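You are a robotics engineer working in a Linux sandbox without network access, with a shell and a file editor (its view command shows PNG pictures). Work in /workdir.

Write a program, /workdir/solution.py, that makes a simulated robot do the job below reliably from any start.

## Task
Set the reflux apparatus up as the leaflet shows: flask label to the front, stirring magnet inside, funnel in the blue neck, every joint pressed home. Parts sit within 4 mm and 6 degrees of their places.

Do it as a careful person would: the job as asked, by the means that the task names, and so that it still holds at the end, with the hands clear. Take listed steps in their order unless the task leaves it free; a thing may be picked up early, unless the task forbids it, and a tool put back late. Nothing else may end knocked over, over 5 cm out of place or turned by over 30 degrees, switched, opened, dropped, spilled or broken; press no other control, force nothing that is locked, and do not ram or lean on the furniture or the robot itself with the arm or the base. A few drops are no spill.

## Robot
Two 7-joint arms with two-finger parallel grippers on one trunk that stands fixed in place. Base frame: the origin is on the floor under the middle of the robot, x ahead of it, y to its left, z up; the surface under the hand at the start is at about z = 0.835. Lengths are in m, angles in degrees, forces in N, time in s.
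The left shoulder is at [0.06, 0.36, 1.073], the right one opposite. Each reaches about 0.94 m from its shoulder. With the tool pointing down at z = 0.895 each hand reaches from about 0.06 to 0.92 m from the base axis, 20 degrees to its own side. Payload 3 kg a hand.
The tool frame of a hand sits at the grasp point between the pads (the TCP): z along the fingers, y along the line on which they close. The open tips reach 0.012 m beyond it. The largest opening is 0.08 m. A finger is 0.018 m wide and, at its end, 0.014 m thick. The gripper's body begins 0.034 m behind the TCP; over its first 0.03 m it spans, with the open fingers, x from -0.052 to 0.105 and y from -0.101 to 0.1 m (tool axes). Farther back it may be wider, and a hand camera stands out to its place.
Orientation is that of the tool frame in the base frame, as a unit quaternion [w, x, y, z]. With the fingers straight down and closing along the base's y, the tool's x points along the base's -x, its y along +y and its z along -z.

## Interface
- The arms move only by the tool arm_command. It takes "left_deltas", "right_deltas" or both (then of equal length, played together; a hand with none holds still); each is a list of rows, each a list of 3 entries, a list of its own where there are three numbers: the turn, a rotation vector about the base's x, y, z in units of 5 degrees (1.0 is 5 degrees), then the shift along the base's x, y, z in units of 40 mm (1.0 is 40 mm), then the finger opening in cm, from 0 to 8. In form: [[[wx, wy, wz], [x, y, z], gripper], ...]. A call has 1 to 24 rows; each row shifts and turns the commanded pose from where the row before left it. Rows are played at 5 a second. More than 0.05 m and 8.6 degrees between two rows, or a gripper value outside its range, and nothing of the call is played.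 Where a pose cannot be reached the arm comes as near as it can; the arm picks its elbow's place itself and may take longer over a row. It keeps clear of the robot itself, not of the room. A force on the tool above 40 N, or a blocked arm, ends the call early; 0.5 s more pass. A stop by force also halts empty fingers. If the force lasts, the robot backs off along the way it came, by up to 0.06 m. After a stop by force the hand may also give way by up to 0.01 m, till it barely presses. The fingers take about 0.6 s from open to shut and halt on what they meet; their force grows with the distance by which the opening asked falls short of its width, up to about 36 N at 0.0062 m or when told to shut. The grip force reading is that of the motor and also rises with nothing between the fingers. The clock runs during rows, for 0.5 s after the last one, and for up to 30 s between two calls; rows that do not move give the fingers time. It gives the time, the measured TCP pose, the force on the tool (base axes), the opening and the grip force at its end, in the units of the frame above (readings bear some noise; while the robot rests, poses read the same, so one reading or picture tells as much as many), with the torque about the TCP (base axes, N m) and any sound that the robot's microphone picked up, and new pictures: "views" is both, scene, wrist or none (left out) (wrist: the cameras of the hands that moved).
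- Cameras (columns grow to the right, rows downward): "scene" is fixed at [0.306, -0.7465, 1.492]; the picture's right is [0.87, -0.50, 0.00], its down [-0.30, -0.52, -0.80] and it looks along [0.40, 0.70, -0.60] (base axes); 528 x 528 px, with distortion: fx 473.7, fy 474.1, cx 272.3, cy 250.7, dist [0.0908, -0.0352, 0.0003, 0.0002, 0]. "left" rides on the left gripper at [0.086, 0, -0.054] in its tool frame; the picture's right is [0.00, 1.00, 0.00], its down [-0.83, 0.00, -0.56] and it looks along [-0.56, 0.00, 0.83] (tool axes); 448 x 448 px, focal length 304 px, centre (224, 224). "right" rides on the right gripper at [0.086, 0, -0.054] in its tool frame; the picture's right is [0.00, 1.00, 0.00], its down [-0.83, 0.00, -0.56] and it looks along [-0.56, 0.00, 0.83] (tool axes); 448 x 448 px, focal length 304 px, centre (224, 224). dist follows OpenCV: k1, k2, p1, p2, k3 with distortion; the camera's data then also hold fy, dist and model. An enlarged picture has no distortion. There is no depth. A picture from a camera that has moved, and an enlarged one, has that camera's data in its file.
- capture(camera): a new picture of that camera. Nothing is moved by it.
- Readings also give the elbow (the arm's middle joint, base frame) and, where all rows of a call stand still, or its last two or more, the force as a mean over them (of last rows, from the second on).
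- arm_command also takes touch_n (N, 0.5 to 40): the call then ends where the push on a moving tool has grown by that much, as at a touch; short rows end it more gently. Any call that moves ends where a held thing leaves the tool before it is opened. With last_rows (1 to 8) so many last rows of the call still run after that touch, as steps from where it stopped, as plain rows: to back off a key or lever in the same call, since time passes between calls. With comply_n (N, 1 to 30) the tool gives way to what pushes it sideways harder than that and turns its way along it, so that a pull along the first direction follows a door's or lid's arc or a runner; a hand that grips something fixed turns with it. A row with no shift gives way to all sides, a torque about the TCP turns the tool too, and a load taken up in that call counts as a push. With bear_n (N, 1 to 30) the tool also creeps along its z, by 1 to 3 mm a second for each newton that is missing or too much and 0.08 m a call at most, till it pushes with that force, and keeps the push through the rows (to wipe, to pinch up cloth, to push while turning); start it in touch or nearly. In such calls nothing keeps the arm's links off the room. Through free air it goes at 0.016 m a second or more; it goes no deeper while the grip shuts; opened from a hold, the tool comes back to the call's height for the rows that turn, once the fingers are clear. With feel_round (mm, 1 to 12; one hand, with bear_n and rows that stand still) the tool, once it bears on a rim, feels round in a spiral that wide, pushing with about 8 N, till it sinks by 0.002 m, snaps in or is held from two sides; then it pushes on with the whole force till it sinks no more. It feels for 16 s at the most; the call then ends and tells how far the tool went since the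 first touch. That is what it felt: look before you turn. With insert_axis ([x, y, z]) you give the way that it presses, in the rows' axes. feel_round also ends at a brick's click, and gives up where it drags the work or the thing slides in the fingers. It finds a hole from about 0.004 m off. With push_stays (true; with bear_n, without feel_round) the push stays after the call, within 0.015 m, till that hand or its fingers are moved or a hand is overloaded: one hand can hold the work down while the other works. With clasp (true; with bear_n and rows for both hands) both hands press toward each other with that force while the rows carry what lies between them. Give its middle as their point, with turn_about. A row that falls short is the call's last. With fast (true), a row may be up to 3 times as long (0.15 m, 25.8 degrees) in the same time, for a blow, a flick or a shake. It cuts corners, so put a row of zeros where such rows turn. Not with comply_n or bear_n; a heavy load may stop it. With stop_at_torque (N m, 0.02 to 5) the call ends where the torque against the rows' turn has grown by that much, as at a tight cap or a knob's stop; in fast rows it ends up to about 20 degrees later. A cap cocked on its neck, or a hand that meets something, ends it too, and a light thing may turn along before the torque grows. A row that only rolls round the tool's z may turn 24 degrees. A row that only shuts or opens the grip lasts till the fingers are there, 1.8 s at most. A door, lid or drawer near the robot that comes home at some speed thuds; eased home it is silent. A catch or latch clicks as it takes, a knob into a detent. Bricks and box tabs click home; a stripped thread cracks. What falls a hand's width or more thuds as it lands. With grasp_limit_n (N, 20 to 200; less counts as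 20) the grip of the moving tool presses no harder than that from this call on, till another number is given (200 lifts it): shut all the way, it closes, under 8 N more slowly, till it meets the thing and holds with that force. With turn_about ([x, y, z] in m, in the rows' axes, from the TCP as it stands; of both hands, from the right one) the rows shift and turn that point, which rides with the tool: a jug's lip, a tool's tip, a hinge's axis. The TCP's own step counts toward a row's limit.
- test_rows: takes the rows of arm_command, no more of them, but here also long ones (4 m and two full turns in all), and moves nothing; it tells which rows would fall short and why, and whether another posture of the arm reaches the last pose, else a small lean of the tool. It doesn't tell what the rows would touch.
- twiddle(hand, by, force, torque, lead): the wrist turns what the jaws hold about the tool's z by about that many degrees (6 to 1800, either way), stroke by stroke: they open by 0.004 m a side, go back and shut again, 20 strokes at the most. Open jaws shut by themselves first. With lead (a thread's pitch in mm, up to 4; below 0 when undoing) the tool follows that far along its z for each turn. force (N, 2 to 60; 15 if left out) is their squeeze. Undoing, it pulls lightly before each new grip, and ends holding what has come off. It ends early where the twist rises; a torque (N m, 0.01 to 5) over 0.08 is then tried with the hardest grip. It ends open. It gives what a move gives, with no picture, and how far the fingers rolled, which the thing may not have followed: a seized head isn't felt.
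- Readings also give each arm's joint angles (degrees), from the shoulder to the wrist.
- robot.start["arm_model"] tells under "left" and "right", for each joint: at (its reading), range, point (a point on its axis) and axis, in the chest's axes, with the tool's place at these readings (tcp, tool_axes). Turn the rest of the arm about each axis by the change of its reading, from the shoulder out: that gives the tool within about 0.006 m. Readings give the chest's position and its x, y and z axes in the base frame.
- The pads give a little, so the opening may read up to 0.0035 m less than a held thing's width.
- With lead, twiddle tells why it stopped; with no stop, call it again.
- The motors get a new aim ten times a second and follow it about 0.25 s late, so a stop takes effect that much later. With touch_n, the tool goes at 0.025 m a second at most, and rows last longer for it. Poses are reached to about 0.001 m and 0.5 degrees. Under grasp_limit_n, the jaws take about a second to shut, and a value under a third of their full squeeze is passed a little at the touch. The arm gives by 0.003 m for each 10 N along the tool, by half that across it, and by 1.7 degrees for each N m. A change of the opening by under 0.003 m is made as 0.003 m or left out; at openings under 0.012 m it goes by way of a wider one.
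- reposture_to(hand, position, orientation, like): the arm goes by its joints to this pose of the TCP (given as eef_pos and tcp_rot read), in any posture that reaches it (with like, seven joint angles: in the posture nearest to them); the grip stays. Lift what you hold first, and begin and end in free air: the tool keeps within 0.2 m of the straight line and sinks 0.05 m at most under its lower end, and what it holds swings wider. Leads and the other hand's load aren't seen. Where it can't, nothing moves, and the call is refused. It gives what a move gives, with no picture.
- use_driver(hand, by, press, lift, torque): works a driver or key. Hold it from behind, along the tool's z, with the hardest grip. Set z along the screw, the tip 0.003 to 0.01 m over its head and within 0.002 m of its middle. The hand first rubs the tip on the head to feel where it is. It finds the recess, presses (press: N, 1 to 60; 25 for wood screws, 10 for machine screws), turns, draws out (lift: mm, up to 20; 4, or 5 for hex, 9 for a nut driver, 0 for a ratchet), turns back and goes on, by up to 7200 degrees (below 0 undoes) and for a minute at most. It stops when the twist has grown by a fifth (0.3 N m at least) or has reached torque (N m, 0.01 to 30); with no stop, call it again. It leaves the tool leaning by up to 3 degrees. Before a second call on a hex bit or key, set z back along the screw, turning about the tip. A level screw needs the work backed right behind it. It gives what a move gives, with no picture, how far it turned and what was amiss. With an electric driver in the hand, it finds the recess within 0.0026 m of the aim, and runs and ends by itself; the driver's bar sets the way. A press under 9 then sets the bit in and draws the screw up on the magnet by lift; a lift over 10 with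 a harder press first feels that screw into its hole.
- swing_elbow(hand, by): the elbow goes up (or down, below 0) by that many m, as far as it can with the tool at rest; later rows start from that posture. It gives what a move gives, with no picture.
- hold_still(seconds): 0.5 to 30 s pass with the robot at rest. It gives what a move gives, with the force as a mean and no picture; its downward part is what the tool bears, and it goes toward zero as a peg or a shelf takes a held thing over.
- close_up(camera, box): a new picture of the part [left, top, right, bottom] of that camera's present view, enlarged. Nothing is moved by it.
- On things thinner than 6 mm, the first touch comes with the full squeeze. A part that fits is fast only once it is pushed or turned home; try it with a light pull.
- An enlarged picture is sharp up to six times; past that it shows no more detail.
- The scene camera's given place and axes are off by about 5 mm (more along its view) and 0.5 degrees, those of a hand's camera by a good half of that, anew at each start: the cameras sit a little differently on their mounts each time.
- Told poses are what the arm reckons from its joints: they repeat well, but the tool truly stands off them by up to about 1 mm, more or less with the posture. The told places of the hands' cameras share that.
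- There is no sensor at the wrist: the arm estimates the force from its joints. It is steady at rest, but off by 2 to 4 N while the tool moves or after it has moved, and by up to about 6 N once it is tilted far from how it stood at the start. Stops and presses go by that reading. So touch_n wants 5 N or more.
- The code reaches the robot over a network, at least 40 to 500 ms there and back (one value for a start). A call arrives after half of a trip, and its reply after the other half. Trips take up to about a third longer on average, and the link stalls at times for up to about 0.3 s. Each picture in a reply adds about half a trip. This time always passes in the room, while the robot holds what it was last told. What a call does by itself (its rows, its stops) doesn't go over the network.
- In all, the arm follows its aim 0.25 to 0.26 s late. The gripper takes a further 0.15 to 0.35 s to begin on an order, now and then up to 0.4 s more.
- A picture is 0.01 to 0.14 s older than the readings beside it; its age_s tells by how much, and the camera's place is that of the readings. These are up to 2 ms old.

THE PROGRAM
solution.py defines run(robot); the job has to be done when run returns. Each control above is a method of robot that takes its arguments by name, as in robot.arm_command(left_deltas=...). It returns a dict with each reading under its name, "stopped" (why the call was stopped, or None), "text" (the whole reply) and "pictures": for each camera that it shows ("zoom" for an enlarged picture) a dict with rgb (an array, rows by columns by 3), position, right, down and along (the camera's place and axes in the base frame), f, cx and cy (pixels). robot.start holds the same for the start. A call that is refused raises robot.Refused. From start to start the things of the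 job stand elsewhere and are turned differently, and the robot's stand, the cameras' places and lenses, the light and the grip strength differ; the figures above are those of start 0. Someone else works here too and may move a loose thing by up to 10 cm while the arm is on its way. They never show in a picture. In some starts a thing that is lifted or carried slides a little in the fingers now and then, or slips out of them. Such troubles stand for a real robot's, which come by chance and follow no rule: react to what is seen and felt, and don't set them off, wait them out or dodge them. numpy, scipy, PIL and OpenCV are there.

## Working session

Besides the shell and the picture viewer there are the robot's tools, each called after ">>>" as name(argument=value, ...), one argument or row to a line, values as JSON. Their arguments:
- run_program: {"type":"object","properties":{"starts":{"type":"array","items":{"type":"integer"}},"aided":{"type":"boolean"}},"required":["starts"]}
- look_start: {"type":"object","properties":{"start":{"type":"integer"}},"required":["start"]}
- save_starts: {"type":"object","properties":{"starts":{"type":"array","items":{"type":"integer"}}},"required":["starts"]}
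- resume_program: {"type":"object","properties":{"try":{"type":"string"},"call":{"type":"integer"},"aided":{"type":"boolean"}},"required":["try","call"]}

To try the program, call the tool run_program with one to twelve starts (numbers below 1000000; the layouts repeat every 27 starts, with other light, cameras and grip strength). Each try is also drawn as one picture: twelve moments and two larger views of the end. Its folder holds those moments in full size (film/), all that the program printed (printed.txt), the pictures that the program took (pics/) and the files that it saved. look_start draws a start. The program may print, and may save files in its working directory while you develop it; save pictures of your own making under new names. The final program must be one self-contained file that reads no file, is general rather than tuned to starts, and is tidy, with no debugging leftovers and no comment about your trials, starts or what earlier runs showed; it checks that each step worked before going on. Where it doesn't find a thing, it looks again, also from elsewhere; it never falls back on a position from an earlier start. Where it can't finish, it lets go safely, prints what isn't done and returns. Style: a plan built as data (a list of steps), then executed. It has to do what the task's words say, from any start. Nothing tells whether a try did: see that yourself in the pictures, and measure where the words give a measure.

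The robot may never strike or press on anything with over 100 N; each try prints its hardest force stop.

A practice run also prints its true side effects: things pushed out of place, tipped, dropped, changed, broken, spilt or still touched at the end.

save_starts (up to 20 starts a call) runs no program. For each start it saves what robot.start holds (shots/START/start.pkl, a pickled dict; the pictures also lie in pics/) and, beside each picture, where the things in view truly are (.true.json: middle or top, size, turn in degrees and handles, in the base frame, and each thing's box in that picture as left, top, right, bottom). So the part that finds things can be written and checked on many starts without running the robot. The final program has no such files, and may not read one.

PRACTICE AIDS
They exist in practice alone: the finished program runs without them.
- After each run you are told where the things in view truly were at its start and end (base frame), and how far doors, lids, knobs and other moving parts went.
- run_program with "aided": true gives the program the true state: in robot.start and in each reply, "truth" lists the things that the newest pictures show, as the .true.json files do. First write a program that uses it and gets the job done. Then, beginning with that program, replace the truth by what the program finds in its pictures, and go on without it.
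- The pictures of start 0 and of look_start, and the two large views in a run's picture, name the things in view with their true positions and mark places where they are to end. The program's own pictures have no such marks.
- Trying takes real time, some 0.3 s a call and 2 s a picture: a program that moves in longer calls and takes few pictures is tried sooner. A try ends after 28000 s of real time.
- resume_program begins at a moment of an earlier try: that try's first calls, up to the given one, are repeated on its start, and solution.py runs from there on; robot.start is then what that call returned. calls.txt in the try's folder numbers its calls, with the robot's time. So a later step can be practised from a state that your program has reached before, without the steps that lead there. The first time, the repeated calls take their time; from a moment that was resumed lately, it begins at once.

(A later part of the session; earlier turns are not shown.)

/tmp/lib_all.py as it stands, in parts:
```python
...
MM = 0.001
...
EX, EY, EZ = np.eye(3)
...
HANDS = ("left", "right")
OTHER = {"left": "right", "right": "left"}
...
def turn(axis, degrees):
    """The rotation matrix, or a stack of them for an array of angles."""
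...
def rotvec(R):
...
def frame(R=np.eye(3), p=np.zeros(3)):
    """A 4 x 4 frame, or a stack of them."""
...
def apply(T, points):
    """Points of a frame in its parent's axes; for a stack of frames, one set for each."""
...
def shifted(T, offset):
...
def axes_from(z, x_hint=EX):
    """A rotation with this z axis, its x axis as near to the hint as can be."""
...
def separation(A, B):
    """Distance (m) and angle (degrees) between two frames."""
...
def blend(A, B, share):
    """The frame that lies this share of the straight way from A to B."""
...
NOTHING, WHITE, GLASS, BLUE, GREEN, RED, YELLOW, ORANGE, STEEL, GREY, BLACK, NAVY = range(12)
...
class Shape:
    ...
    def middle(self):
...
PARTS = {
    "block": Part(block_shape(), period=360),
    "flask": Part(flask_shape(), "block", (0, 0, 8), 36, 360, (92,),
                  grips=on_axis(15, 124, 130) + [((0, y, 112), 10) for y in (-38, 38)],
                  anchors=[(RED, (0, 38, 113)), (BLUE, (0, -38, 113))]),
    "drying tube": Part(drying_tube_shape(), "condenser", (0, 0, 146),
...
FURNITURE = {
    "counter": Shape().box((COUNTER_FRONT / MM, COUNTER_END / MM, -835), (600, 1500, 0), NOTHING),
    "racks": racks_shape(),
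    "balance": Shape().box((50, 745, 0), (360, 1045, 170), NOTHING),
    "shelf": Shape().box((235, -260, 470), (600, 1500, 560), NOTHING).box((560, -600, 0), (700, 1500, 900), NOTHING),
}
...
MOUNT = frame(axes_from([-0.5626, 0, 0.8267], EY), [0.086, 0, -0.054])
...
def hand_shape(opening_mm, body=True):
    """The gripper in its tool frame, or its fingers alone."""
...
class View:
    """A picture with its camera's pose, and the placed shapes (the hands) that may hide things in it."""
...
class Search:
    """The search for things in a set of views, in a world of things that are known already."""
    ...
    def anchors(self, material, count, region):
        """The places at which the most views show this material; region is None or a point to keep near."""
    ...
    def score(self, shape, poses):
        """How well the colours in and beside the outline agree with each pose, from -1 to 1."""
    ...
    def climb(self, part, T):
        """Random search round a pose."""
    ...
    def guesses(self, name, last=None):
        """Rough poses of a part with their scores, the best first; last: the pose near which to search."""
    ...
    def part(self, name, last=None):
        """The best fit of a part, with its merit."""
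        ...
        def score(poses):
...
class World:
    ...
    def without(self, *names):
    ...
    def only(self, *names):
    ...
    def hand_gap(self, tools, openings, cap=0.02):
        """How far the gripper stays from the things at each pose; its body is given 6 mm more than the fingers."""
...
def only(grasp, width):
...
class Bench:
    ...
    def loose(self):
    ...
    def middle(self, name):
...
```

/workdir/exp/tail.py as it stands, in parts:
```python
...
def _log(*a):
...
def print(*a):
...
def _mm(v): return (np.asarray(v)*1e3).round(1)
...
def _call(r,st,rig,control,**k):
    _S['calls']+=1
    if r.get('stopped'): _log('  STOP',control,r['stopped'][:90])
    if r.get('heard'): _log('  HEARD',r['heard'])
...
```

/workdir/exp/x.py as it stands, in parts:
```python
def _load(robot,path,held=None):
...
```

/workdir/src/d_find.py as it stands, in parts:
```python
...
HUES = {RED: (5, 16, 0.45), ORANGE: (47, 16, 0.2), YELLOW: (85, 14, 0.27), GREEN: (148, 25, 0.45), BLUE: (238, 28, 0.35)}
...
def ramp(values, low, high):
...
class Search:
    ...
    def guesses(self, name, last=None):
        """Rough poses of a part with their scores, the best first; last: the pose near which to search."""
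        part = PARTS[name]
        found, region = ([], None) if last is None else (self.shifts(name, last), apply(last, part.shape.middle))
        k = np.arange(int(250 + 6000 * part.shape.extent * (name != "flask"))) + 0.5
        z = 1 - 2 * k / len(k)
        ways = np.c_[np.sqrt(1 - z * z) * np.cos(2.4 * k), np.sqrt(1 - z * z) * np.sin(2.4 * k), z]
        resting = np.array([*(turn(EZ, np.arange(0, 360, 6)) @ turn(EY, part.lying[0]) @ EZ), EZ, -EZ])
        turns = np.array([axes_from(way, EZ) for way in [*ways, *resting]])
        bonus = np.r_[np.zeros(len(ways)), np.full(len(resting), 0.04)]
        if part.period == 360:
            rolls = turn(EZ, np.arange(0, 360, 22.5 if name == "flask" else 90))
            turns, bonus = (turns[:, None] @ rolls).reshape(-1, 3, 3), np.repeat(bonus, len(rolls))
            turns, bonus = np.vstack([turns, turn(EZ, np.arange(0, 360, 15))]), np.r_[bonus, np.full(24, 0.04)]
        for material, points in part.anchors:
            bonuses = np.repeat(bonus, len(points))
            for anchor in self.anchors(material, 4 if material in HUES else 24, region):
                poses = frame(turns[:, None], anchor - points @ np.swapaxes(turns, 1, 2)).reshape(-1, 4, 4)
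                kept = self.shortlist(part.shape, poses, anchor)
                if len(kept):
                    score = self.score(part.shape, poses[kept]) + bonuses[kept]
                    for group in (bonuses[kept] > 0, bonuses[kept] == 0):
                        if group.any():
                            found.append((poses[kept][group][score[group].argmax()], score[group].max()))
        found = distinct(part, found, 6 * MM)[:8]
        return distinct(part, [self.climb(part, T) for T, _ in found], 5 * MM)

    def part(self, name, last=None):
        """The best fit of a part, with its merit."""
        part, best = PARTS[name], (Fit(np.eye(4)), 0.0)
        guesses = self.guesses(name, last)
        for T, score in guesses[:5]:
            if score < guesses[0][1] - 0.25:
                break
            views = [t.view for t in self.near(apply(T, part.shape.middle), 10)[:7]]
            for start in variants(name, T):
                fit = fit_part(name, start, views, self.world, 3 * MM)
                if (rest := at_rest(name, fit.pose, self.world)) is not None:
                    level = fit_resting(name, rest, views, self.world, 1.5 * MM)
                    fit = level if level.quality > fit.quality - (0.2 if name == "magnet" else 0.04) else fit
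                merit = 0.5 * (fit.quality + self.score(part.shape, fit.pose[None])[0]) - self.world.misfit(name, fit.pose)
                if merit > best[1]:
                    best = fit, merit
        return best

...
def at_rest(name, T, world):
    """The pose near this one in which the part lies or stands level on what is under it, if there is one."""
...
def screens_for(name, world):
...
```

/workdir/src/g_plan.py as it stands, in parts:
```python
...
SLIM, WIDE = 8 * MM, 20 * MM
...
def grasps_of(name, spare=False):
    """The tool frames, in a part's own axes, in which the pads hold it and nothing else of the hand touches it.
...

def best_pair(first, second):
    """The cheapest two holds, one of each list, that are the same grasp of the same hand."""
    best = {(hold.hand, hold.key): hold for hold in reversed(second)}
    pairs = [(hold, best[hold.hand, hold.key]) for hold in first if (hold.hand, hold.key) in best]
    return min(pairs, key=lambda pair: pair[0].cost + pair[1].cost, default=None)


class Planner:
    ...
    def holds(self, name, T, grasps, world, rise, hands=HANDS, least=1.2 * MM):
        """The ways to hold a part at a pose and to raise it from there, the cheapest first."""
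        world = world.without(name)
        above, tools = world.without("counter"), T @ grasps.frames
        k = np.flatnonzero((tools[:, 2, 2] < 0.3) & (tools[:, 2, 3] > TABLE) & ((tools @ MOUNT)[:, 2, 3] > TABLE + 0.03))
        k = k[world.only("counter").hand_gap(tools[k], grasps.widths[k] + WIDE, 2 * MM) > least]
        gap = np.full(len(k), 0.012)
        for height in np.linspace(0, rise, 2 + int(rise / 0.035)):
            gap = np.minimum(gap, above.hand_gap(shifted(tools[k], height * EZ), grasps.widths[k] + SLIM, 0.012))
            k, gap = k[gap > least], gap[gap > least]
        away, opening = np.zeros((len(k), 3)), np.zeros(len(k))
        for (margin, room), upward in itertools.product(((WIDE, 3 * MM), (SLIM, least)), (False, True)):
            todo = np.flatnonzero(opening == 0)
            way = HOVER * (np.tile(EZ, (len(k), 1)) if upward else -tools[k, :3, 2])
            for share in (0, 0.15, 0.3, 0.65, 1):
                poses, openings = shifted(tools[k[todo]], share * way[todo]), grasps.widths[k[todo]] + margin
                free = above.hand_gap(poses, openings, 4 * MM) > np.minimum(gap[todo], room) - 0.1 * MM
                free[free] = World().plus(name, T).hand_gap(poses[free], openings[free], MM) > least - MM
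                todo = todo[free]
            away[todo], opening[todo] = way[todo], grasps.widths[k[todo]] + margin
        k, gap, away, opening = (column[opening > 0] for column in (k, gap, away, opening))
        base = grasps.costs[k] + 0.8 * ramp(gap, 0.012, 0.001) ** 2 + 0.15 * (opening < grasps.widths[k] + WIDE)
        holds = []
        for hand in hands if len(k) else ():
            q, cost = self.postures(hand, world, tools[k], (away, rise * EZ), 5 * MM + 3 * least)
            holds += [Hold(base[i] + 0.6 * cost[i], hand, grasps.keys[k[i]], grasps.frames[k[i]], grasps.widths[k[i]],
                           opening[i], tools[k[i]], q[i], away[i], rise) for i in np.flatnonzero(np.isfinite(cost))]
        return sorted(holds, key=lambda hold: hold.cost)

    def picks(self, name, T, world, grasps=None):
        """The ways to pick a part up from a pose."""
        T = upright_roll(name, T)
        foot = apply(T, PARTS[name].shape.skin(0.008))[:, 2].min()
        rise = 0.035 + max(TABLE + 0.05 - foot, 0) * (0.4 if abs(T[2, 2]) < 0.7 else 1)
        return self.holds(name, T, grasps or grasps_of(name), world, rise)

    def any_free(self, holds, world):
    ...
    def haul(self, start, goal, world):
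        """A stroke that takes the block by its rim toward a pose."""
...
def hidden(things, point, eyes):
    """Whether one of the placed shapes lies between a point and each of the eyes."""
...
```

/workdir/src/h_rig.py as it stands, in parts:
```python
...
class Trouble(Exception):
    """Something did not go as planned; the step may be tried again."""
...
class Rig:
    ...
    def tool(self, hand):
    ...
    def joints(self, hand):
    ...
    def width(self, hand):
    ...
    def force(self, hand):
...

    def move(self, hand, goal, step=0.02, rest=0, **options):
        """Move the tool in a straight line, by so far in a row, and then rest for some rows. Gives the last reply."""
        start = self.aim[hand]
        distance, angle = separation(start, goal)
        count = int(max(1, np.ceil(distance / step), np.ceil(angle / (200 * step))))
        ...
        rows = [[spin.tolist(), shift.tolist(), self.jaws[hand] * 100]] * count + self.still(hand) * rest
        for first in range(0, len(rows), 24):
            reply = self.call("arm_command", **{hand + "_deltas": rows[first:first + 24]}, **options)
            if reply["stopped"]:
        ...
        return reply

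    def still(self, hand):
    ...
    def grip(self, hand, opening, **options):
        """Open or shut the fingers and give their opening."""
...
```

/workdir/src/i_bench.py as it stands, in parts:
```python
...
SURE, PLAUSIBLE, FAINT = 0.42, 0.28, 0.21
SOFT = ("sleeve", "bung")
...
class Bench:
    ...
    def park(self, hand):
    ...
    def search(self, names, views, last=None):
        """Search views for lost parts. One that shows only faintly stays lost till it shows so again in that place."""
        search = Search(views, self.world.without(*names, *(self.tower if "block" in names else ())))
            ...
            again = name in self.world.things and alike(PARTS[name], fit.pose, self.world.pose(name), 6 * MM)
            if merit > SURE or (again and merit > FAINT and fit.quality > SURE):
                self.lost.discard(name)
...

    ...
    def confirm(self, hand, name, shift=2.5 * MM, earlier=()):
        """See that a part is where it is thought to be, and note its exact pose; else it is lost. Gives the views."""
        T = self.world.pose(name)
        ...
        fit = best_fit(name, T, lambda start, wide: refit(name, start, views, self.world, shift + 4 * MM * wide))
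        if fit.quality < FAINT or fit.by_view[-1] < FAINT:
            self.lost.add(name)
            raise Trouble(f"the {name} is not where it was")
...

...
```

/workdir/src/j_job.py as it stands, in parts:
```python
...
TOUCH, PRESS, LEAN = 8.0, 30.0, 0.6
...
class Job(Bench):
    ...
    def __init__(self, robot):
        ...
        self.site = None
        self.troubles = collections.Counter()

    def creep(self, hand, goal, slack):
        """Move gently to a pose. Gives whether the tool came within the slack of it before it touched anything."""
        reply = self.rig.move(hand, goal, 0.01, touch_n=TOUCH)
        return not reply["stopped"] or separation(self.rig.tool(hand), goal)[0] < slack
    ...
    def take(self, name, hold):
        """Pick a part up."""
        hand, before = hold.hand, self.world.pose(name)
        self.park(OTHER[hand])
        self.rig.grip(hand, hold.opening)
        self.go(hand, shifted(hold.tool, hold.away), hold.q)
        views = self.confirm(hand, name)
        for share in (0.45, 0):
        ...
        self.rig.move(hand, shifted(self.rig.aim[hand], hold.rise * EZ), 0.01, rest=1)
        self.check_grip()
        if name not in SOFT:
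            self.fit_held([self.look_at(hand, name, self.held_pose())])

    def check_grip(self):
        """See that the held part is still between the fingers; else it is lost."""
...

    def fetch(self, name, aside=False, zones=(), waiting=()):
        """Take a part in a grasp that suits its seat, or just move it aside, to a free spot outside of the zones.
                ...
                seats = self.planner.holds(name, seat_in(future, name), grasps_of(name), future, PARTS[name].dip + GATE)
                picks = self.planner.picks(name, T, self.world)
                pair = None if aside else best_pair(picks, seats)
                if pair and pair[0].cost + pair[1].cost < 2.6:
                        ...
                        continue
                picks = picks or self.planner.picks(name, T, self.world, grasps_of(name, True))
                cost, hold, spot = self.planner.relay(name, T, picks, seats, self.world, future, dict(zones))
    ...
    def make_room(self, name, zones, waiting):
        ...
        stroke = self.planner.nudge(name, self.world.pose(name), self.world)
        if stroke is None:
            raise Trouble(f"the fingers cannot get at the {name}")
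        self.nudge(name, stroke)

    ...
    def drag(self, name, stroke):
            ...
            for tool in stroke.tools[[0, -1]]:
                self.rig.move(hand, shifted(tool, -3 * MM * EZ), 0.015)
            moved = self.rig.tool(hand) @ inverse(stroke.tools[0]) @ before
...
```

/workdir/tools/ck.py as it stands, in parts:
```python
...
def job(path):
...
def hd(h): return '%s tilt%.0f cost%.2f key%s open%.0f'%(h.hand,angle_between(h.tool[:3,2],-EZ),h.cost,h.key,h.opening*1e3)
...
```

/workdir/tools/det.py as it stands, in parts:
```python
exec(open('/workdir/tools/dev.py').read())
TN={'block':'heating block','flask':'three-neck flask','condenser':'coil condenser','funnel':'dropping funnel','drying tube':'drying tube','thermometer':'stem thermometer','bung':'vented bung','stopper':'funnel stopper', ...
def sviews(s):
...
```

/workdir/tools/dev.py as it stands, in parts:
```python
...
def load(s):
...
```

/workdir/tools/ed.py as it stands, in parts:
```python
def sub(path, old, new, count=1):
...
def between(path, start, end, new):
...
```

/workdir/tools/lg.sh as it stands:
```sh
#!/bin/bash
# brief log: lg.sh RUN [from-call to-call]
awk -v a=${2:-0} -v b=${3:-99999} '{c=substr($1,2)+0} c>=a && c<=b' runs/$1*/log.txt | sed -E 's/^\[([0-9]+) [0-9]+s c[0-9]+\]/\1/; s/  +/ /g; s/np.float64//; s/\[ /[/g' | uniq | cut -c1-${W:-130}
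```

View /tmp/m.png

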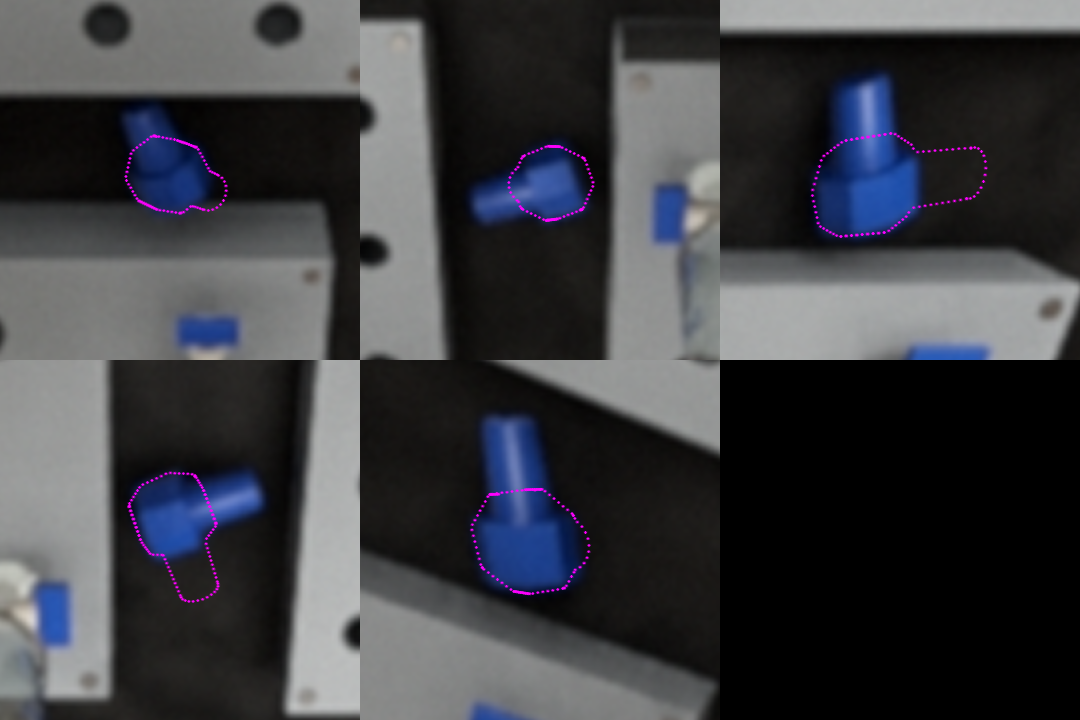

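```bash
cd /workdir && grep -h "search" runs/019_start*/log.txt | awk '{c=substr($1,2)+0} c<45' | sed -E 's/^\[([0-9]+) [0-9]+s c[0-9]+\] +search//; s/drying tube/tube/' | awk '{printf "%s %s %s | ", substr($1,1,5),$3,$4; if (NR%12==0) print ""}'; cat > /tmp/t6.py <<'EOF'
exec(open('/workdir/tools/ck.py').read())
j=job('019_start11/ck_106.pkl');n='stopper'
d=pickle.load(open('/workdir/runs/019_start11/search_39.pkl','rb'));views=[]
for rgb,pose,ff,c,tcp,ax in d['views']:
    v=View.__new__(View);v.rgb,v.pose,v.f,v.centre,v.tcp,v.told_axes,v.size=rgb,pose,ff,c,tcp,ax,rgb.shape[0];v.screens=[(hand_shape(80,False),frame(ax@MOUNT[:3,:3].T,tcp))];views.append(v)
j=job('019_start11/ck_0.pkl') if 0 else j
S=Search(views,j.world.only(*FURNITURE,'leaflet','flask'))
print(S.anchors(BLUE,4,None))
for T,s in S.guesses(n): print(apply(T,PARTS[n].shape.middle),T[:3,2],'%.2f'%s)
f,m=S.part(n);print(f.quality,m,f.pose[:3,2])
R=axes_from(turn(EZ,15)@EX,EZ);T=frame(R,np.array([0.677,-0.226,0.847])-R@PARTS[n].shape.middle)
print(S.score(PARTS[n].shape,T[None]),S.climb(PARTS[n],T)[1])
EOF
OMP_NUM_THREADS=1 python3 -W ignore /tmp/t6.py; cat tools/det.py | head -50
```

```text
block q0.75 m0.75 | flask q0.72 m0.50 | tube q0.67 m0.63 | therm q0.81 m0.67 | bung q0.79 m0.68 | stopp q0.83 m0.74 | sleev q0.78 m0.69 | conde q0.81 m0.71 | funne q0.64 m0.48 | adapt q0.95 m0.79 | dial q0.74 m0.71 | magne q0.65 m0.59 | 
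block q0.78 m0.78 | flask q0.13 m0.02 | tube q0.62 m0.63 | therm q0.77 m0.66 | bung q0.70 m0.65 | stopp q0.51 m0.46 | sleev q0.61 m0.54 | conde q0.82 m0.73 | funne q0.56 m0.43 | adapt q0.94 m0.82 | dial q0.72 m0.64 | magne q0.55 m0.51 | 
block q0.76 m0.76 | flask q0.77 m0.50 | tube q0.64 m0.55 | therm q0.80 m0.71 | bung q0.74 m0.65 | stopp q0.76 m0.72 | sleev q0.74 m0.65 | conde q0.73 m0.56 | funne q0.56 m0.41 | adapt q0.94 m0.75 | dial q0.75 m0.67 | magne q0.61 m0.50 | 
block q0.74 m0.74 | flask q0.79 m0.54 | tube q0.66 m0.61 | therm q0.82 m0.70 | bung q0.84 m0.76 | stopp q0.78 m0.71 | sleev q0.74 m0.65 | conde q0.76 m0.61 | funne q0.68 m0.34 | adapt q0.94 m0.84 | dial q0.80 m0.74 | magne q0.76 m0.63 | 
[array([ 0.688, -0.216,  0.843]), array([ 0.673, -0.227,  0.847]), array([ 0.72 , -0.206,  0.887]), array([ 0.692, -0.226,  0.855])]
[ 0.677 -0.225  0.847] [0.923 0.357 0.142] 0.63
[ 0.682 -0.217  0.859] [ 0.274 -0.442 -0.854] 0.49
[ 0.684 -0.224  0.859] [ 0.124  0.119 -0.985] 0.46
[ 0.677 -0.224  0.855] [-0.38   0.008 -0.925] 0.34
[ 0.719 -0.208  0.892] [ 0.791 -0.342 -0.507] 0.12
[ 0.719 -0.214  0.883] [-0.735  0.376  0.565] 0.02
0.7270228854055191 0.715160022315855 [ 0.94   0.341 -0.029]
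[0.641] 0.7023651219507792
exec(open('/workdir/tools/dev.py').read())
TN={'block':'heating block','flask':'three-neck flask','condenser':'coil condenser','funnel':'dropping funnel','drying tube':'drying tube','thermometer':'stem thermometer','bung':'vented bung','stopper':'funnel stopper','sleeve':'rubber sleeve','adaptor':'thermometer adaptor','dial':'dial thermometer','magnet':'stirring magnet'}
def sviews(s):
    D=load(s);V=[]
    for v in D:
        if v['tag']=='survey':
            w=calview(s,v); w.screens=[(hand_shape(80,False),w.pose@inverse(MOUNT))]; V.append(w)
    return D,V
def gtworld(s,V=None):
    W=World();p=f'/tmp/room{s}.pkl'
    if not os.path.exists(p):
        V=V or sviews(s)[1];S=Search(V,W);r=S.racks().pose
        for n,sh in FURNITURE.items(): W.things[n]=(sh,r)
        pickle.dump((r,S.leaflet().pose),open(p,'wb'))
    r,l=pickle.load(open(p,'rb'))
    for n,sh in FURNITURE.items(): W.things[n]=(sh,r)
    W.things['leaflet']=(LEAFLET,l)
    return W,pickle.load(open(f'/workdir/tools/gt{s}.pkl','rb'))
def perr(n,P,G):
    part=PARTS[n];ends=np.array(part.shape.bounds)*EZ
    e=np.linalg.norm(apply(P,ends)-apply(G,ends),axis=1).max()*1e3
    if n=='magnet': e=min(e,np.linalg.norm(apply(P,ends[::-1])-apply(G,ends),axis=1).max()*1e3)
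    r=abs(wrap(angle_about(G[:3,2],G[:3,0],P[:3,0]),part.period)) if part.period else 0
    return e,r
def detect(s,only=None):
    D,V=sviews(s);W,G=gtworld(s,V);t0=time.time();out='%d'%s
    S=Search(V,W)
    for n in PARTS:
        t1=time.time()
        if only and n not in only: W.put(n,G[n]);S.explain(n);continue
        if n=='block': f,m=S.block()
        else: f,m=S.part(n)
        if m>0: W.put(n,f.pose);S.explain(n)
        e,r=perr(n,f.pose,G[n])
        out+=' %s%s q%.2f m%.2f e%.1f%s %.0fs;'%('!!' if e>4 or (r>15 and PARTS[n].period==360) else '',n[:4],f.quality,m,e,' r%.0f'%r if r>3 else '',time.time()-t1)
    print(out,flush=True)
    pickle.dump({n:T for n,(sh,T) in W.things.items()},open(f'/tmp/world{s}.pkl','wb'))
    return W,V,S
if __name__=='__main__':
    for s in sys.argv[1:]:
        if s.isdigit(): W,V,S=detect(int(s),[n for n in PARTS if n[:4] in sys.argv])
```

```bash
cd /workdir && W=170 tools/lg.sh 019_start0 98 130; grep -E "^ *11[3-9]" runs/019_start0/calls.txt | cut -c1-330; echo; W=170 tools/lg.sh 019_start11 335 356;  grep -E "^ *3(4[89]|5[0-5])" runs/019_start11/calls.txt | cut -c1-330
```

```text
99 refit bung q0.86 1.3mm 0.9d err[0 0 0]
99 drag right 2.44 133.6mm 14.1d
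112 refit block q0.72 0.4mm 0.0d err[2 0 0]
114 refit block q0.76 0.5mm 0.1d err[2 0 0]
117 STOP arm_command stopped in row 9 (right hand): the force on the tool passed its limit at 40 N (the reading
121 refit block q0.72 3.2mm 0.0d err[2 0 0]
121 drag left 1.46 40.1mm 2.7d
113 182.4 s arm_command
114 182.4 s capture
115 185.1 s arm_command
116 185.9 s arm_command
117 188.1 s arm_command
118 189.0 s arm_command
119 190.6 s arm_command

335 STEP adaptor into the red neck
335 take adaptor left tilt14 cost0.18 key(False, 72, 0) open41
348 refit adaptor q0.88 0.3mm 0.1d err[-1 0 2]
348 refit adaptor q0.57 0.8mm 1.2d err[-2 0 1]
350 refit adaptor q0.90 0.5mm 0.1d err[-1 0 1]
350 refit adaptor q0.54 0.9mm 1.3d err[-2 0 1]
351 STOP arm_command stopped in row 4 (left hand): the force on the tool passed its limit at 40 N (the readings
352 refit adaptor q0.90 0.5mm 0.1d err[-1 0 1]
352 refit adaptor q0.58 1.7mm 1.0d err[-3 0 1]
355 held adaptor q0.91 tip [-0.8 -0.2 -0.6] 0.6d w18.8 err[-2 0 1]
348 593.1 s close_up
349 594.8 s arm_command
350 595.2 s close_up
351 598.0 s arm_command
352 598.4 s close_up
353 600.8 s arm_command
354 603.0 s arm_command
355 603.3 s close_up
```

```bash
cd /workdir && grep -h STOP runs/01[5-9]*/log.txt | sed -E 's/^\[[^]]*\]//; s/row [0-9]+/row N/' | sort | uniq -c; grep -B3 -A3 STOP runs/019_start5/log.txt | cut -c1-170 | head -50; python3 tools/ov.py -s 400 019s11:350 352 019s0:114 121
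```

```text
      2    STOP arm_command stopped in row N (left hand): the force on the tool changed by as much as was asked; the 
      8    STOP arm_command stopped in row N (left hand): the force on the tool changed by as much as was asked; the c
      1    STOP arm_command stopped in row N (left hand): the force on the tool passed its limit at 40 N (the readings
      1    STOP arm_command stopped in row N (left hand): the held thing left the tool; the commanded pose is now the 
      3    STOP arm_command stopped in row N (right hand): the force on the tool changed by as much as was asked; the 
      2    STOP arm_command stopped in row N (right hand): the force on the tool passed its limit at 40 N (the reading
[210 334s c135]   refit adaptor q0.40 0.6mm 1.7d err[ 0 -1  0]
[213 338s c135]   held adaptor q0.76 tip [ 0.1 -0.2  2.4] 4.0d w18.7 err[ 0 -1  1]
[213 338s c135]  put_down adaptor [695.  -88.6 845.7]
[217 345s c135]   STOP arm_command stopped in row 6 (right hand): the force on the tool changed by as much as was asked; the 
[221 350s c136]   refit adaptor q0.96 2.6mm 0.3d err[ 0 -1  1]
[221 350s c136]   refit adaptor q0.29 4.9mm 0.5d err[ 1 -4  1]
[221 350s c137]  nudge flask left 2.00 5 10.0mm 45.0d
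[233 369s c138]   refit flask q0.79 0.8mm 0.2d err[ 0  0 -1]
[235 372s c138]   STOP arm_command stopped in row 3 (left hand): the force on the tool changed by as much as was asked; the c
[236 373s c138] !! Trouble something is in the way at the flask
[250 389s c143]   search flask 3 q0.75 m0.53 [609.2 168.8 876.5] [ 0.88  0.18 -0.43] -168 err[0 0 0]
[250 389s c145]  nudge flask left 2.00 3 20.0mm 0.0d
[257 406s c145]   refit flask q0.80 0.7mm 0.4d err[ 0 -1 -1]
[259 409s c145]   STOP arm_command stopped in row 3 (left hand): the force on the tool changed by as much as was asked; the c
[260 409s c145] !! Trouble something is in the way at the flask
[272 421s c148]   search flask 3 q0.73 m0.49 [579.5 162.5 875.6] [ 0.89  0.19 -0.41] -168 err[0 0 0]
[272 421s c150]  take flask left tilt30 cost1.07 key(False, 179, np.float64(150.0)) open28
--
[285 441s c151]   refit flask q0.83 1.2mm 0.6d err[ 2  1 -2]
[288 445s c151]   held flask q0.47 tip [ -3.   -8.4 -17.8] 10.8d w18.7 err[ 0  1 13]
[288 445s c151]  put_down flask [742.3 169.7 888.9]
[294 456s c152]   STOP arm_command stopped in row 6 (left hand): the force on the tool changed by as much as was asked; the c
[298 461s c152]   refit flask q0.23 14.5mm 5.4d err[14  0  7]
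[298 461s c152]   refit flask q0.48 30.2mm 1.0d err[-2  5  6]
[298 461s c157]  take flask left tilt43 cost0.25 key(False, 66, np.float64(150.0)) open50
--
[305 476s c157]   refit flask q0.33 7.7mm 3.7d err[5 8 7]
[308 479s c157]   refit flask q0.28 5.0mm 1.7d err[4 9 7]
[308 479s c157]   refit flask q0.28 6.1mm 1.6d err[ 5 10  7]
[309 482s c157]   STOP arm_command stopped in row 4 (left hand): the force on the tool changed by as much as was asked; the c
[310 482s c158]   refit flask q0.13 1.5mm 1.8d err[-7 10 10]
[310 482s c158]   refit flask q0.21 12.7mm 11.8d err[ 4  7 10]
[310 482s c158] !! Trouble the flask is not where it was
```

View /tmp/m.png

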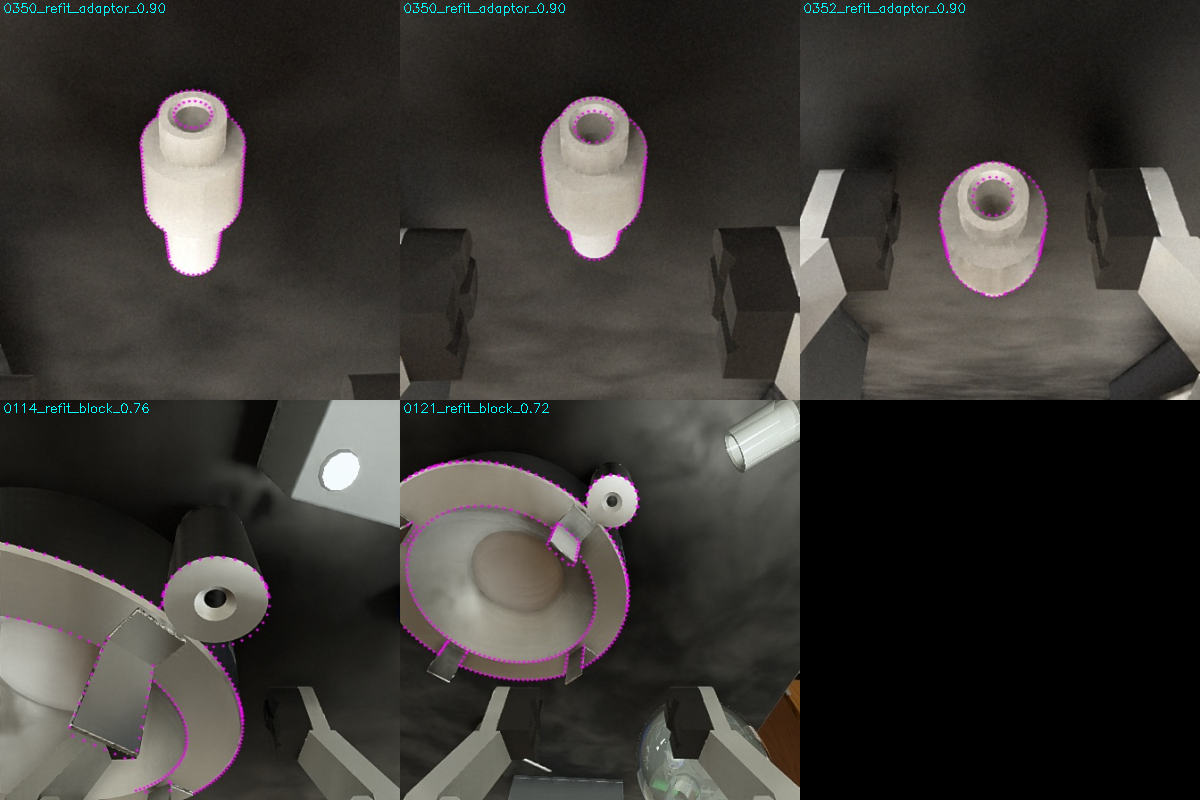

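```bash
cd /workdir && cat runs/019_start0/printed.txt | head; cat > /tmp/e4.py <<'EOF'
exec(open('/workdir/tools/ed.py').read())
between('src/h_rig.py','    def move(','        for first in range(0, len(rows), 24):','''    def move(self, hand, goal, step=0.02, rest=0, gently=0.0, **options):
        """Move the tool in a straight line, by so far in a row, and then rest for some rows. Gives the last reply.

        gently: how much of the way's end to take in very short rows.
        """
        start = self.aim[hand]
        distance, angle = separation(start, goal)
        slow = min(gently / (distance + 1e-9), 0.9)
        counts = int(max(1, np.ceil(distance / step), np.ceil(angle / (200 * step)))), int(np.ceil(slow * distance / (1.5 * MM)))
        spin = np.degrees(rotvec(goal[:3, :3] @ start[:3, :3].T)) / 5
        shift = (goal[:3, 3] - start[:3, 3]) / 0.04
        rows = [[(spin * share / count).tolist(), (shift * share / count).tolist(), self.jaws[hand] * 100]
                for share, count in zip((1 - slow, slow), counts) for _ in range(count)] + self.still(hand) * rest
''')
sub('src/j_job.py','self.rig.move(hand, goal, 0.01, touch_n=TOUCH)','self.rig.move(hand, goal, 0.01, gently=6 * MM, touch_n=TOUCH)')
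sub('src/g_plan.py','''        k = k[world.only("counter").hand_gap(tools[k], grasps.widths[k] + WIDE, 2 * MM) > least]
''','''        low = np.zeros(len(tools))
        low[k] = world.only("counter").hand_gap(tools[k], grasps.widths[k] + WIDE, 4 * MM)
        k = k[low[k] > least]
''')
sub('src/g_plan.py','''        base = grasps.costs[k] + 0.8 * ramp(gap, 0.012, 0.001) ** 2 + 0.15 * (opening < grasps.widths[k] + WIDE)
''','''        base = (grasps.costs[k] + 0.8 * ramp(gap, 0.012, 0.001) ** 2 + 0.4 * ramp(low[k], 3.5 * MM, MM)
                + 0.15 * (opening < grasps.widths[k] + WIDE))
''')
sub('src/g_plan.py','''        """The ways to pick a part up from a pose."""
''','''        """The ways to pick a part up from a pose; those cost more in which the hand's camera does not see it."""
''')
sub('src/g_plan.py','''        return self.holds(name, T, grasps or grasps_of(name), world, rise)
''','''        holds = self.holds(name, T, grasps or grasps_of(name), world, rise)
        eyes = np.reshape([(hold.tool @ MOUNT)[:3, 3] + share * hold.away for hold in holds for share in (0, 1)], (-1, 3))
        blind = hidden(screens_for(name, world), apply(T, PARTS[name].shape.middle), eyes).reshape(-1, 2) @ (0.25, 0.5)
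        return cheapest_first(holds, blind)
''')
sub('src/g_plan.py','''def best_pair(first, second):''','''def cheapest_first(holds, surcharges):
    return sorted((hold._replace(cost=hold.cost + extra) for hold, extra in zip(holds, surcharges)), key=lambda hold: hold.cost)


def best_pair(first, second):''')
sub('src/i_bench.py','''        if fit.quality < FAINT or fit.by_view[-1] < FAINT:
''','''        if len(fit.by_view) and (fit.quality < FAINT or fit.by_view[-1] < FAINT):
''')
sub('src/i_bench.py','''        """See that a part is where it is thought to be, and note its exact pose; else it is lost. Gives the views."""''','''        """See that a part, unless it is hidden, is in its place, and note its exact pose; else it is lost. Gives the views."""''')
sub('src/i_bench.py','''        """Search views for lost parts. One that shows only faintly stays lost till it shows so again in that place."""''','''        """Search views for lost parts. One that shows faintly, or seems to lean, stays lost till a closer look agrees."""''')
sub('src/i_bench.py','''            if merit > SURE or (again and merit > FAINT and fit.quality > SURE):''','''            settled = last is not None or at_rest(name, fit.pose, self.world) is not None
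            if (merit > SURE and settled) or (again and merit > FAINT and fit.quality > SURE):''')
sub('src/d_find.py','self.anchors(material, 4 if material in HUES else 24, region)','self.anchors(material, 6 if material in HUES else 24, region)')
sub('src/d_find.py','''        guesses = self.guesses(name, last)
        for T, score in guesses[:5]:''','''        guesses = self.guesses(name, last)
        for T, score in guesses[:5]:''')
sub('src/j_job.py','''        if stroke is None:
            raise Trouble(f"the fingers cannot get at the {name}")''','''        if stroke is None:
            self.lost.add(name)
            raise Trouble(f"the fingers cannot get at the {name}")''')
sub('src/j_job.py','''        hand, before = hold.hand, self.world.pose(name)
        self.park(OTHER[hand])
        self.rig.grip(hand, hold.opening)
''','''        hand, before = hold.hand, self.world.pose(name)
        self.failed.append(hold.tool)
        self.park(OTHER[hand])
        self.rig.grip(hand, hold.opening)
''')
sub('src/j_job.py','''        self.check_grip()
        if name not in SOFT:
''','''        self.check_grip()
        self.failed.pop()
        if name not in SOFT:
''')
sub('src/j_job.py','''        self.troubles = collections.Counter()
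''','''        self.troubles = collections.Counter()
        self.failed = []
''')
sub('src/j_job.py','''    def fetch(self, name,''','''    def picks(self, name, T, spare=False):
        """The ways to pick a part up; those cost more that are like one that has failed."""
        holds = self.planner.picks(name, T, self.world, grasps_of(name, spare))
        offsets = [[separation(hold.tool, tool) for tool in self.failed] for hold in holds]
        return cheapest_first(holds, [sum(0.7 * ramp(angle, 60, 10) for gap, angle in row if gap < 0.02) for row in offsets])

    def fetch(self, name,''')
sub('src/j_job.py','picks = self.planner.picks(name, T, self.world)\n','picks = self.picks(name, T)\n')
sub('src/j_job.py','picks = picks or self.planner.picks(name, T, self.world, grasps_of(name, True))','picks = picks or self.picks(name, T, True)')
sub('exp/tail.py',"r['stopped'][:90])","r['stopped'][:20]+r['stopped'][40:95],{h:r[h+'_ft_force'] for h in HANDS if h+'_deltas' in k and h+'_ft_force' in r})")
EOF
python3 /tmp/e4.py; cat > exp/x2.py <<'EOF'
def run(robot):
    global j,rig,h,idle,T0
    j=_load(robot,'/workdir/runs/019_start0/sub_99.pkl');rig=j.rig;h='right'
    c=pickle.load(open('/workdir/runs/019_start0/sub_99.pkl','rb'))
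    j.site=c['site'];st=j.planner.haul(j.world.pose('block'),j.site,j.world)
    rig.jaws[h]=0;T0=rig.tool(h);_log(T0[:3,3],st.tools[0][:3,3],st.tools[-1][:3,3],rig.force(h),rig.width(h),rig.joints(h))
    rig.aim[h]=shifted(st.tools[0],-3*MM*EZ)
    for k in range(1,10):
        r=rig.move(h,shifted(blend(st.tools[0],st.tools[-1],k/9),-3*MM*EZ),0.015)
        t={x['name']:x for x in robot.capture(camera='right')['truth']}['heating block']
        _log(k,_mm(rig.tool(h)[:3,3]-rig.aim[h][:3,3]),rig.force(h),r['right_moment'],'w%.1f'%(rig.width(h)*1e3),t['centre'],t['yaw'],t['tilt'],rig.joints(h))
EOF
python3 tools/build.py exp/tail.py exp/x.py exp/x2.py
```

```text
Not done, because there is no room to put the thermometer do
2830 lines
```

>>> resume_program(
  try="runs/019_start0",
  call=116,
  aided=true,
)

```text
start 0: the program ran to its end; ended at 195 s after 18 calls; force stops 0; side effects: rfx block is still touched; picture: runs/026_start0/film.png
truly, at the start (base frame, m): heating block middle [0.813, -0.082, 0.864], turned -76.0 degrees; stirring magnet middle [0.625, -0.39, 0.868], turned -90.0 degrees; dial thermometer middle [0.787, 0.189, 0.852], turned 51.0 degrees; three-neck flask middle [0.619, 0.145, 0.884], turned 91.0 degrees; thermometer adaptor middle [0.652, 0.049, 0.845], turned 61.0 degrees; rubber sleeve middle [0.628, -0.342, 0.872], turned -89.0 degrees; stem thermometer middle [0.776, 0.301, 0.925], turned -90.0 degrees; dropping funnel middle [0.733, -0.21, 0.917], turned -90.0 degrees; funnel stopper middle [0.685, -0.137, 0.845], turned 171.0 degrees; coil condenser middle [0.588, -0.153, 0.848], turned -55.0 degrees; drying tube middle [0.797, -0.362, 0.847], turned -81.0 degrees; vented bung middle [0.622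, 0.016, 0.845], turned 96.0 degrees
truly, at the end (base frame, m): heating block middle [0.738, 0.001, 0.864], turned -91.0 degrees; stirring magnet middle [0.625, -0.39, 0.868], turned -90.0 degrees; dial thermometer middle [0.787, 0.189, 0.852], turned 51.0 degrees; three-neck flask middle [0.619, 0.145, 0.884], turned 91.0 degrees; thermometer adaptor middle [0.643, 0.379, 0.845], turned 0.0 degrees; rubber sleeve middle [0.628, -0.342, 0.872], turned -89.0 degrees; stem thermometer middle [0.776, 0.301, 0.925], turned -90.0 degrees; dropping funnel middle [0.733, -0.21, 0.917], turned -90.0 degrees; funnel stopper middle [0.685, -0.137, 0.845], turned 171.0 degrees; coil condenser middle [0.588, -0.153, 0.848], turned -55.0 degrees; drying tube middle [0.797, -0.362, 0.847], turned -81.0 degrees; vented bung middle [0.615, 0.261, 0.845], turned -131.0 degrees; spares drawer middle [0.741, -0.104, 0.68], slid to 0.0 (shut 0.0, open 0.35); leaflet middle [1.021, -0.221, 0.968], turned -93.0 degrees; bench balance tare key middle [0.703, 0.521, 0.939], slid to -0.0 (shut 0.0, open 0.002)
truly, parts that move: spares drawer slides from 0 (shut) to 350 (open) mm: 0 at the start, 0 to 0 on the way, 0 at the end; weighing drawer slides from 0 (shut) to 350 (open) mm: 0 at the start, 0 to 0 on the way, 0 at the end; bench balance tare key slides from 0 (shut) to 2 (open) mm: -0 at the start, -0 to -0 on the way, -0 at the end
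```

```bash
cd /workdir && cut -c1-200 runs/026_start0/log.txt
```

```text
[0 186s c2] [ 0.76 -0.1   0.87] [ 0.76 -0.1   0.87] [0.68 0.01 0.87] [-1.1 -1.2  7.5] 0.0228 [ 33.9  51.3 -19.1  73.1  17.5  58.1 -91.8]
[1 188s c2] 1 [ 3.5 -4.   5.2] [ 3.8 -8.6 11. ] [0.18, -0.2, -0.41] w22.4 [0.807, -0.078, 0.864] -79.0 0 [ 35.3  50.3 -19.5  75.1  17.5  56.6 -88.8]
[2 188s c2] 2 [ 3.5 -4.1  5.8] [ 5.  -5.4  8.3] [0.12, -0.05, -0.35] w22.4 [0.799, -0.069, 0.864] -80.0 0 [ 36.7  49.3 -19.6  76.8  17.6  55.8 -86.2]
[3 189s c2] 3 [ 3.8 -4.4  6.2] [ 5.1 -8.4 10.7] [0.13, -0.17, -0.38] w21.8 [0.791, -0.06, 0.864] -82.0 0 [ 38.   48.6 -19.7  78.   17.5  55.5 -83.6]
[4 191s c2] 4 [ 3.2 -3.6  7.1] [ 4.3 -7.8 11.6] [0.21, -0.02, -0.47] w21.1 [0.781, -0.049, 0.864] -83.0 0 [ 39.5  47.8 -19.8  79.3  17.4  55.  -81. ]
[5 192s c2] 5 [ 3.4 -3.2  7.5] [ 4.5 -5.4 13.8] [0.06, 0.01, -0.3] w20.7 [0.773, -0.038, 0.864] -85.0 0 [ 40.9  47.2 -19.8  80.4  17.3  54.5 -78.7]
[6 192s c2] 6 [ 4.6 -4.9  8.1] [  0.  -12.8  22.7] [-0.02, -0.46, -0.55] w20.7 [0.765, -0.03, 0.864] -86.0 0 [ 42.1  46.6 -20.   81.4  17.3  54.  -76.1]
[7 193s c2] 7 [ 3.5 -2.2  8.2] [ 3.5 -5.3 12.3] [0.18, -0.29, -0.34] w20.4 [0.755, -0.016, 0.864] -87.0 0 [ 43.4  46.1 -19.8  82.1  17.3  53.8 -73.7]
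[8 194s c2] 8 [ 5.  -4.5  8.8] [ 7.2 -9.3 15. ] [0.21, -0.36, -0.46] w20.1 [0.747, -0.009, 0.864] -89.0 0 [ 45.9  46.1 -21.7  82.6  18.5  54.1 -71.3]
[9 195s c2] 9 [ 4.9 -4.3  9.1] [ 6.5 -8.7 14.1] [0.29, -0.1, -0.41] w20.1 [0.738, 0.001, 0.864] -91.0 0 [ 47.3  45.7 -21.8  83.4  18.5  53.6 -68.5]
```

```bash
cd /workdir && sed -i 's/self.rig.move(hand, shifted(tool, -3 \* MM \* EZ), 0.015)/self.rig.move(hand, shifted(tool, -3 * MM * EZ), 0.008)/' src/j_job.py; W=150 tools/lg.sh 019_start5 39 222 | grep -vE "refit|search|STOP"; cat > /tmp/t5.py <<'EOF'
exec(open('/workdir/tools/ck.py').read())
j=job('019_start5/sub_221.pkl');n='flask';T=j.world.pose(n);r=j.world.pose('racks')[:3,3]
print(j.middle(n)-r,T[:3,2],T[:3,1],j.world.pose('block')[:3,3]-r,{k:(j.middle(k)-r).round(3) for k in j.loose()})
for w,tag in ((j.world,'all'),(j.world.without(*j.tower),'no tower'),(j.world.without(*j.loose()),'no loose'),(j.world.only('counter'),'bare')):
    for sp in (False,True):
        h=j.planner.picks(n,T,w,grasps_of(n,sp));print(tag,sp,len(h),h and hd(h[0]))
EOF
OMP_NUM_THREADS=1 python3 -W ignore /tmp/t5.py; python3 tools/ov.py -s 448 019s5:233 285
```

```text
52 STEP set the heating block up
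52 goal [754.6 29.7 835.4] ['dial', 'bung']
52 take dial left tilt15 cost0.81 key(True, 385, 0) open12
71 held dial q0.63 tip [0.1 1. 3.9] 2.4d w2.9 err[0 1 2]
71 put_down dial [685.3 403.2 854.7]
85 take bung left tilt13 cost0.91 key(False, 34, 0) open41
101 put_down bung [734.6 401.2 845.9]
117 drag left 1.61 61.0mm 0.0d
135 STEP flask into the block, label to the front
135 take flask left tilt34 cost0.57 key(False, 162, (120.0)) open40
140 !! Trouble the flask is not where it was
153 nudge adaptor right 1.82 8 40.0mm 45.0d
174 !! Trouble the adaptor is not where it was
193 take adaptor right tilt30 cost0.85 key(False, 26, 0) open41
213 held adaptor q0.76 tip [0.1 -0.2 2.4] 4.0d w18.7 err[0 -1 1]
213 put_down adaptor [695. -88.6 845.7]
221 nudge flask left 2.00 5 10.0mm 45.0d
[0.013 0.464 0.041] [ 0.884  0.177 -0.432] [-0.198  0.98  -0.004] [ 0.127  0.312 -0.001] {'flask': array([0.013, 0.464, 0.041]), 'drying tube': array([-0.019,  0.267,  0.011]), 'thermometer': array([0.151, 0.592, 0.09 ]), 'bung': array([0.105, 0.668, 0.01 ]), 'stopper': array([-0.02,  0.22,  0.01]), 'sleeve': array([-0.   , -0.058,  0.036]), 'condenser': array([0.157, 0.138, 0.083]), 'funnel': array([-0.045,  0.041,  0.025]), 'adaptor': array([0.048, 0.188, 0.01 ]), 'dial': array([0.017, 0.673, 0.017]), 'magnet': array([-0.012, -0.003,  0.033])}
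all False 0 []
all True 0 []
no tower False 4 left tilt30 cost1.04 key(False, 131, np.float64(210.0)) open28
no tower True 0 []
no loose False 0 []
no loose True 0 []
bare False 6 left tilt30 cost1.04 key(False, 131, np.float64(210.0)) open28
bare True 0 []
```

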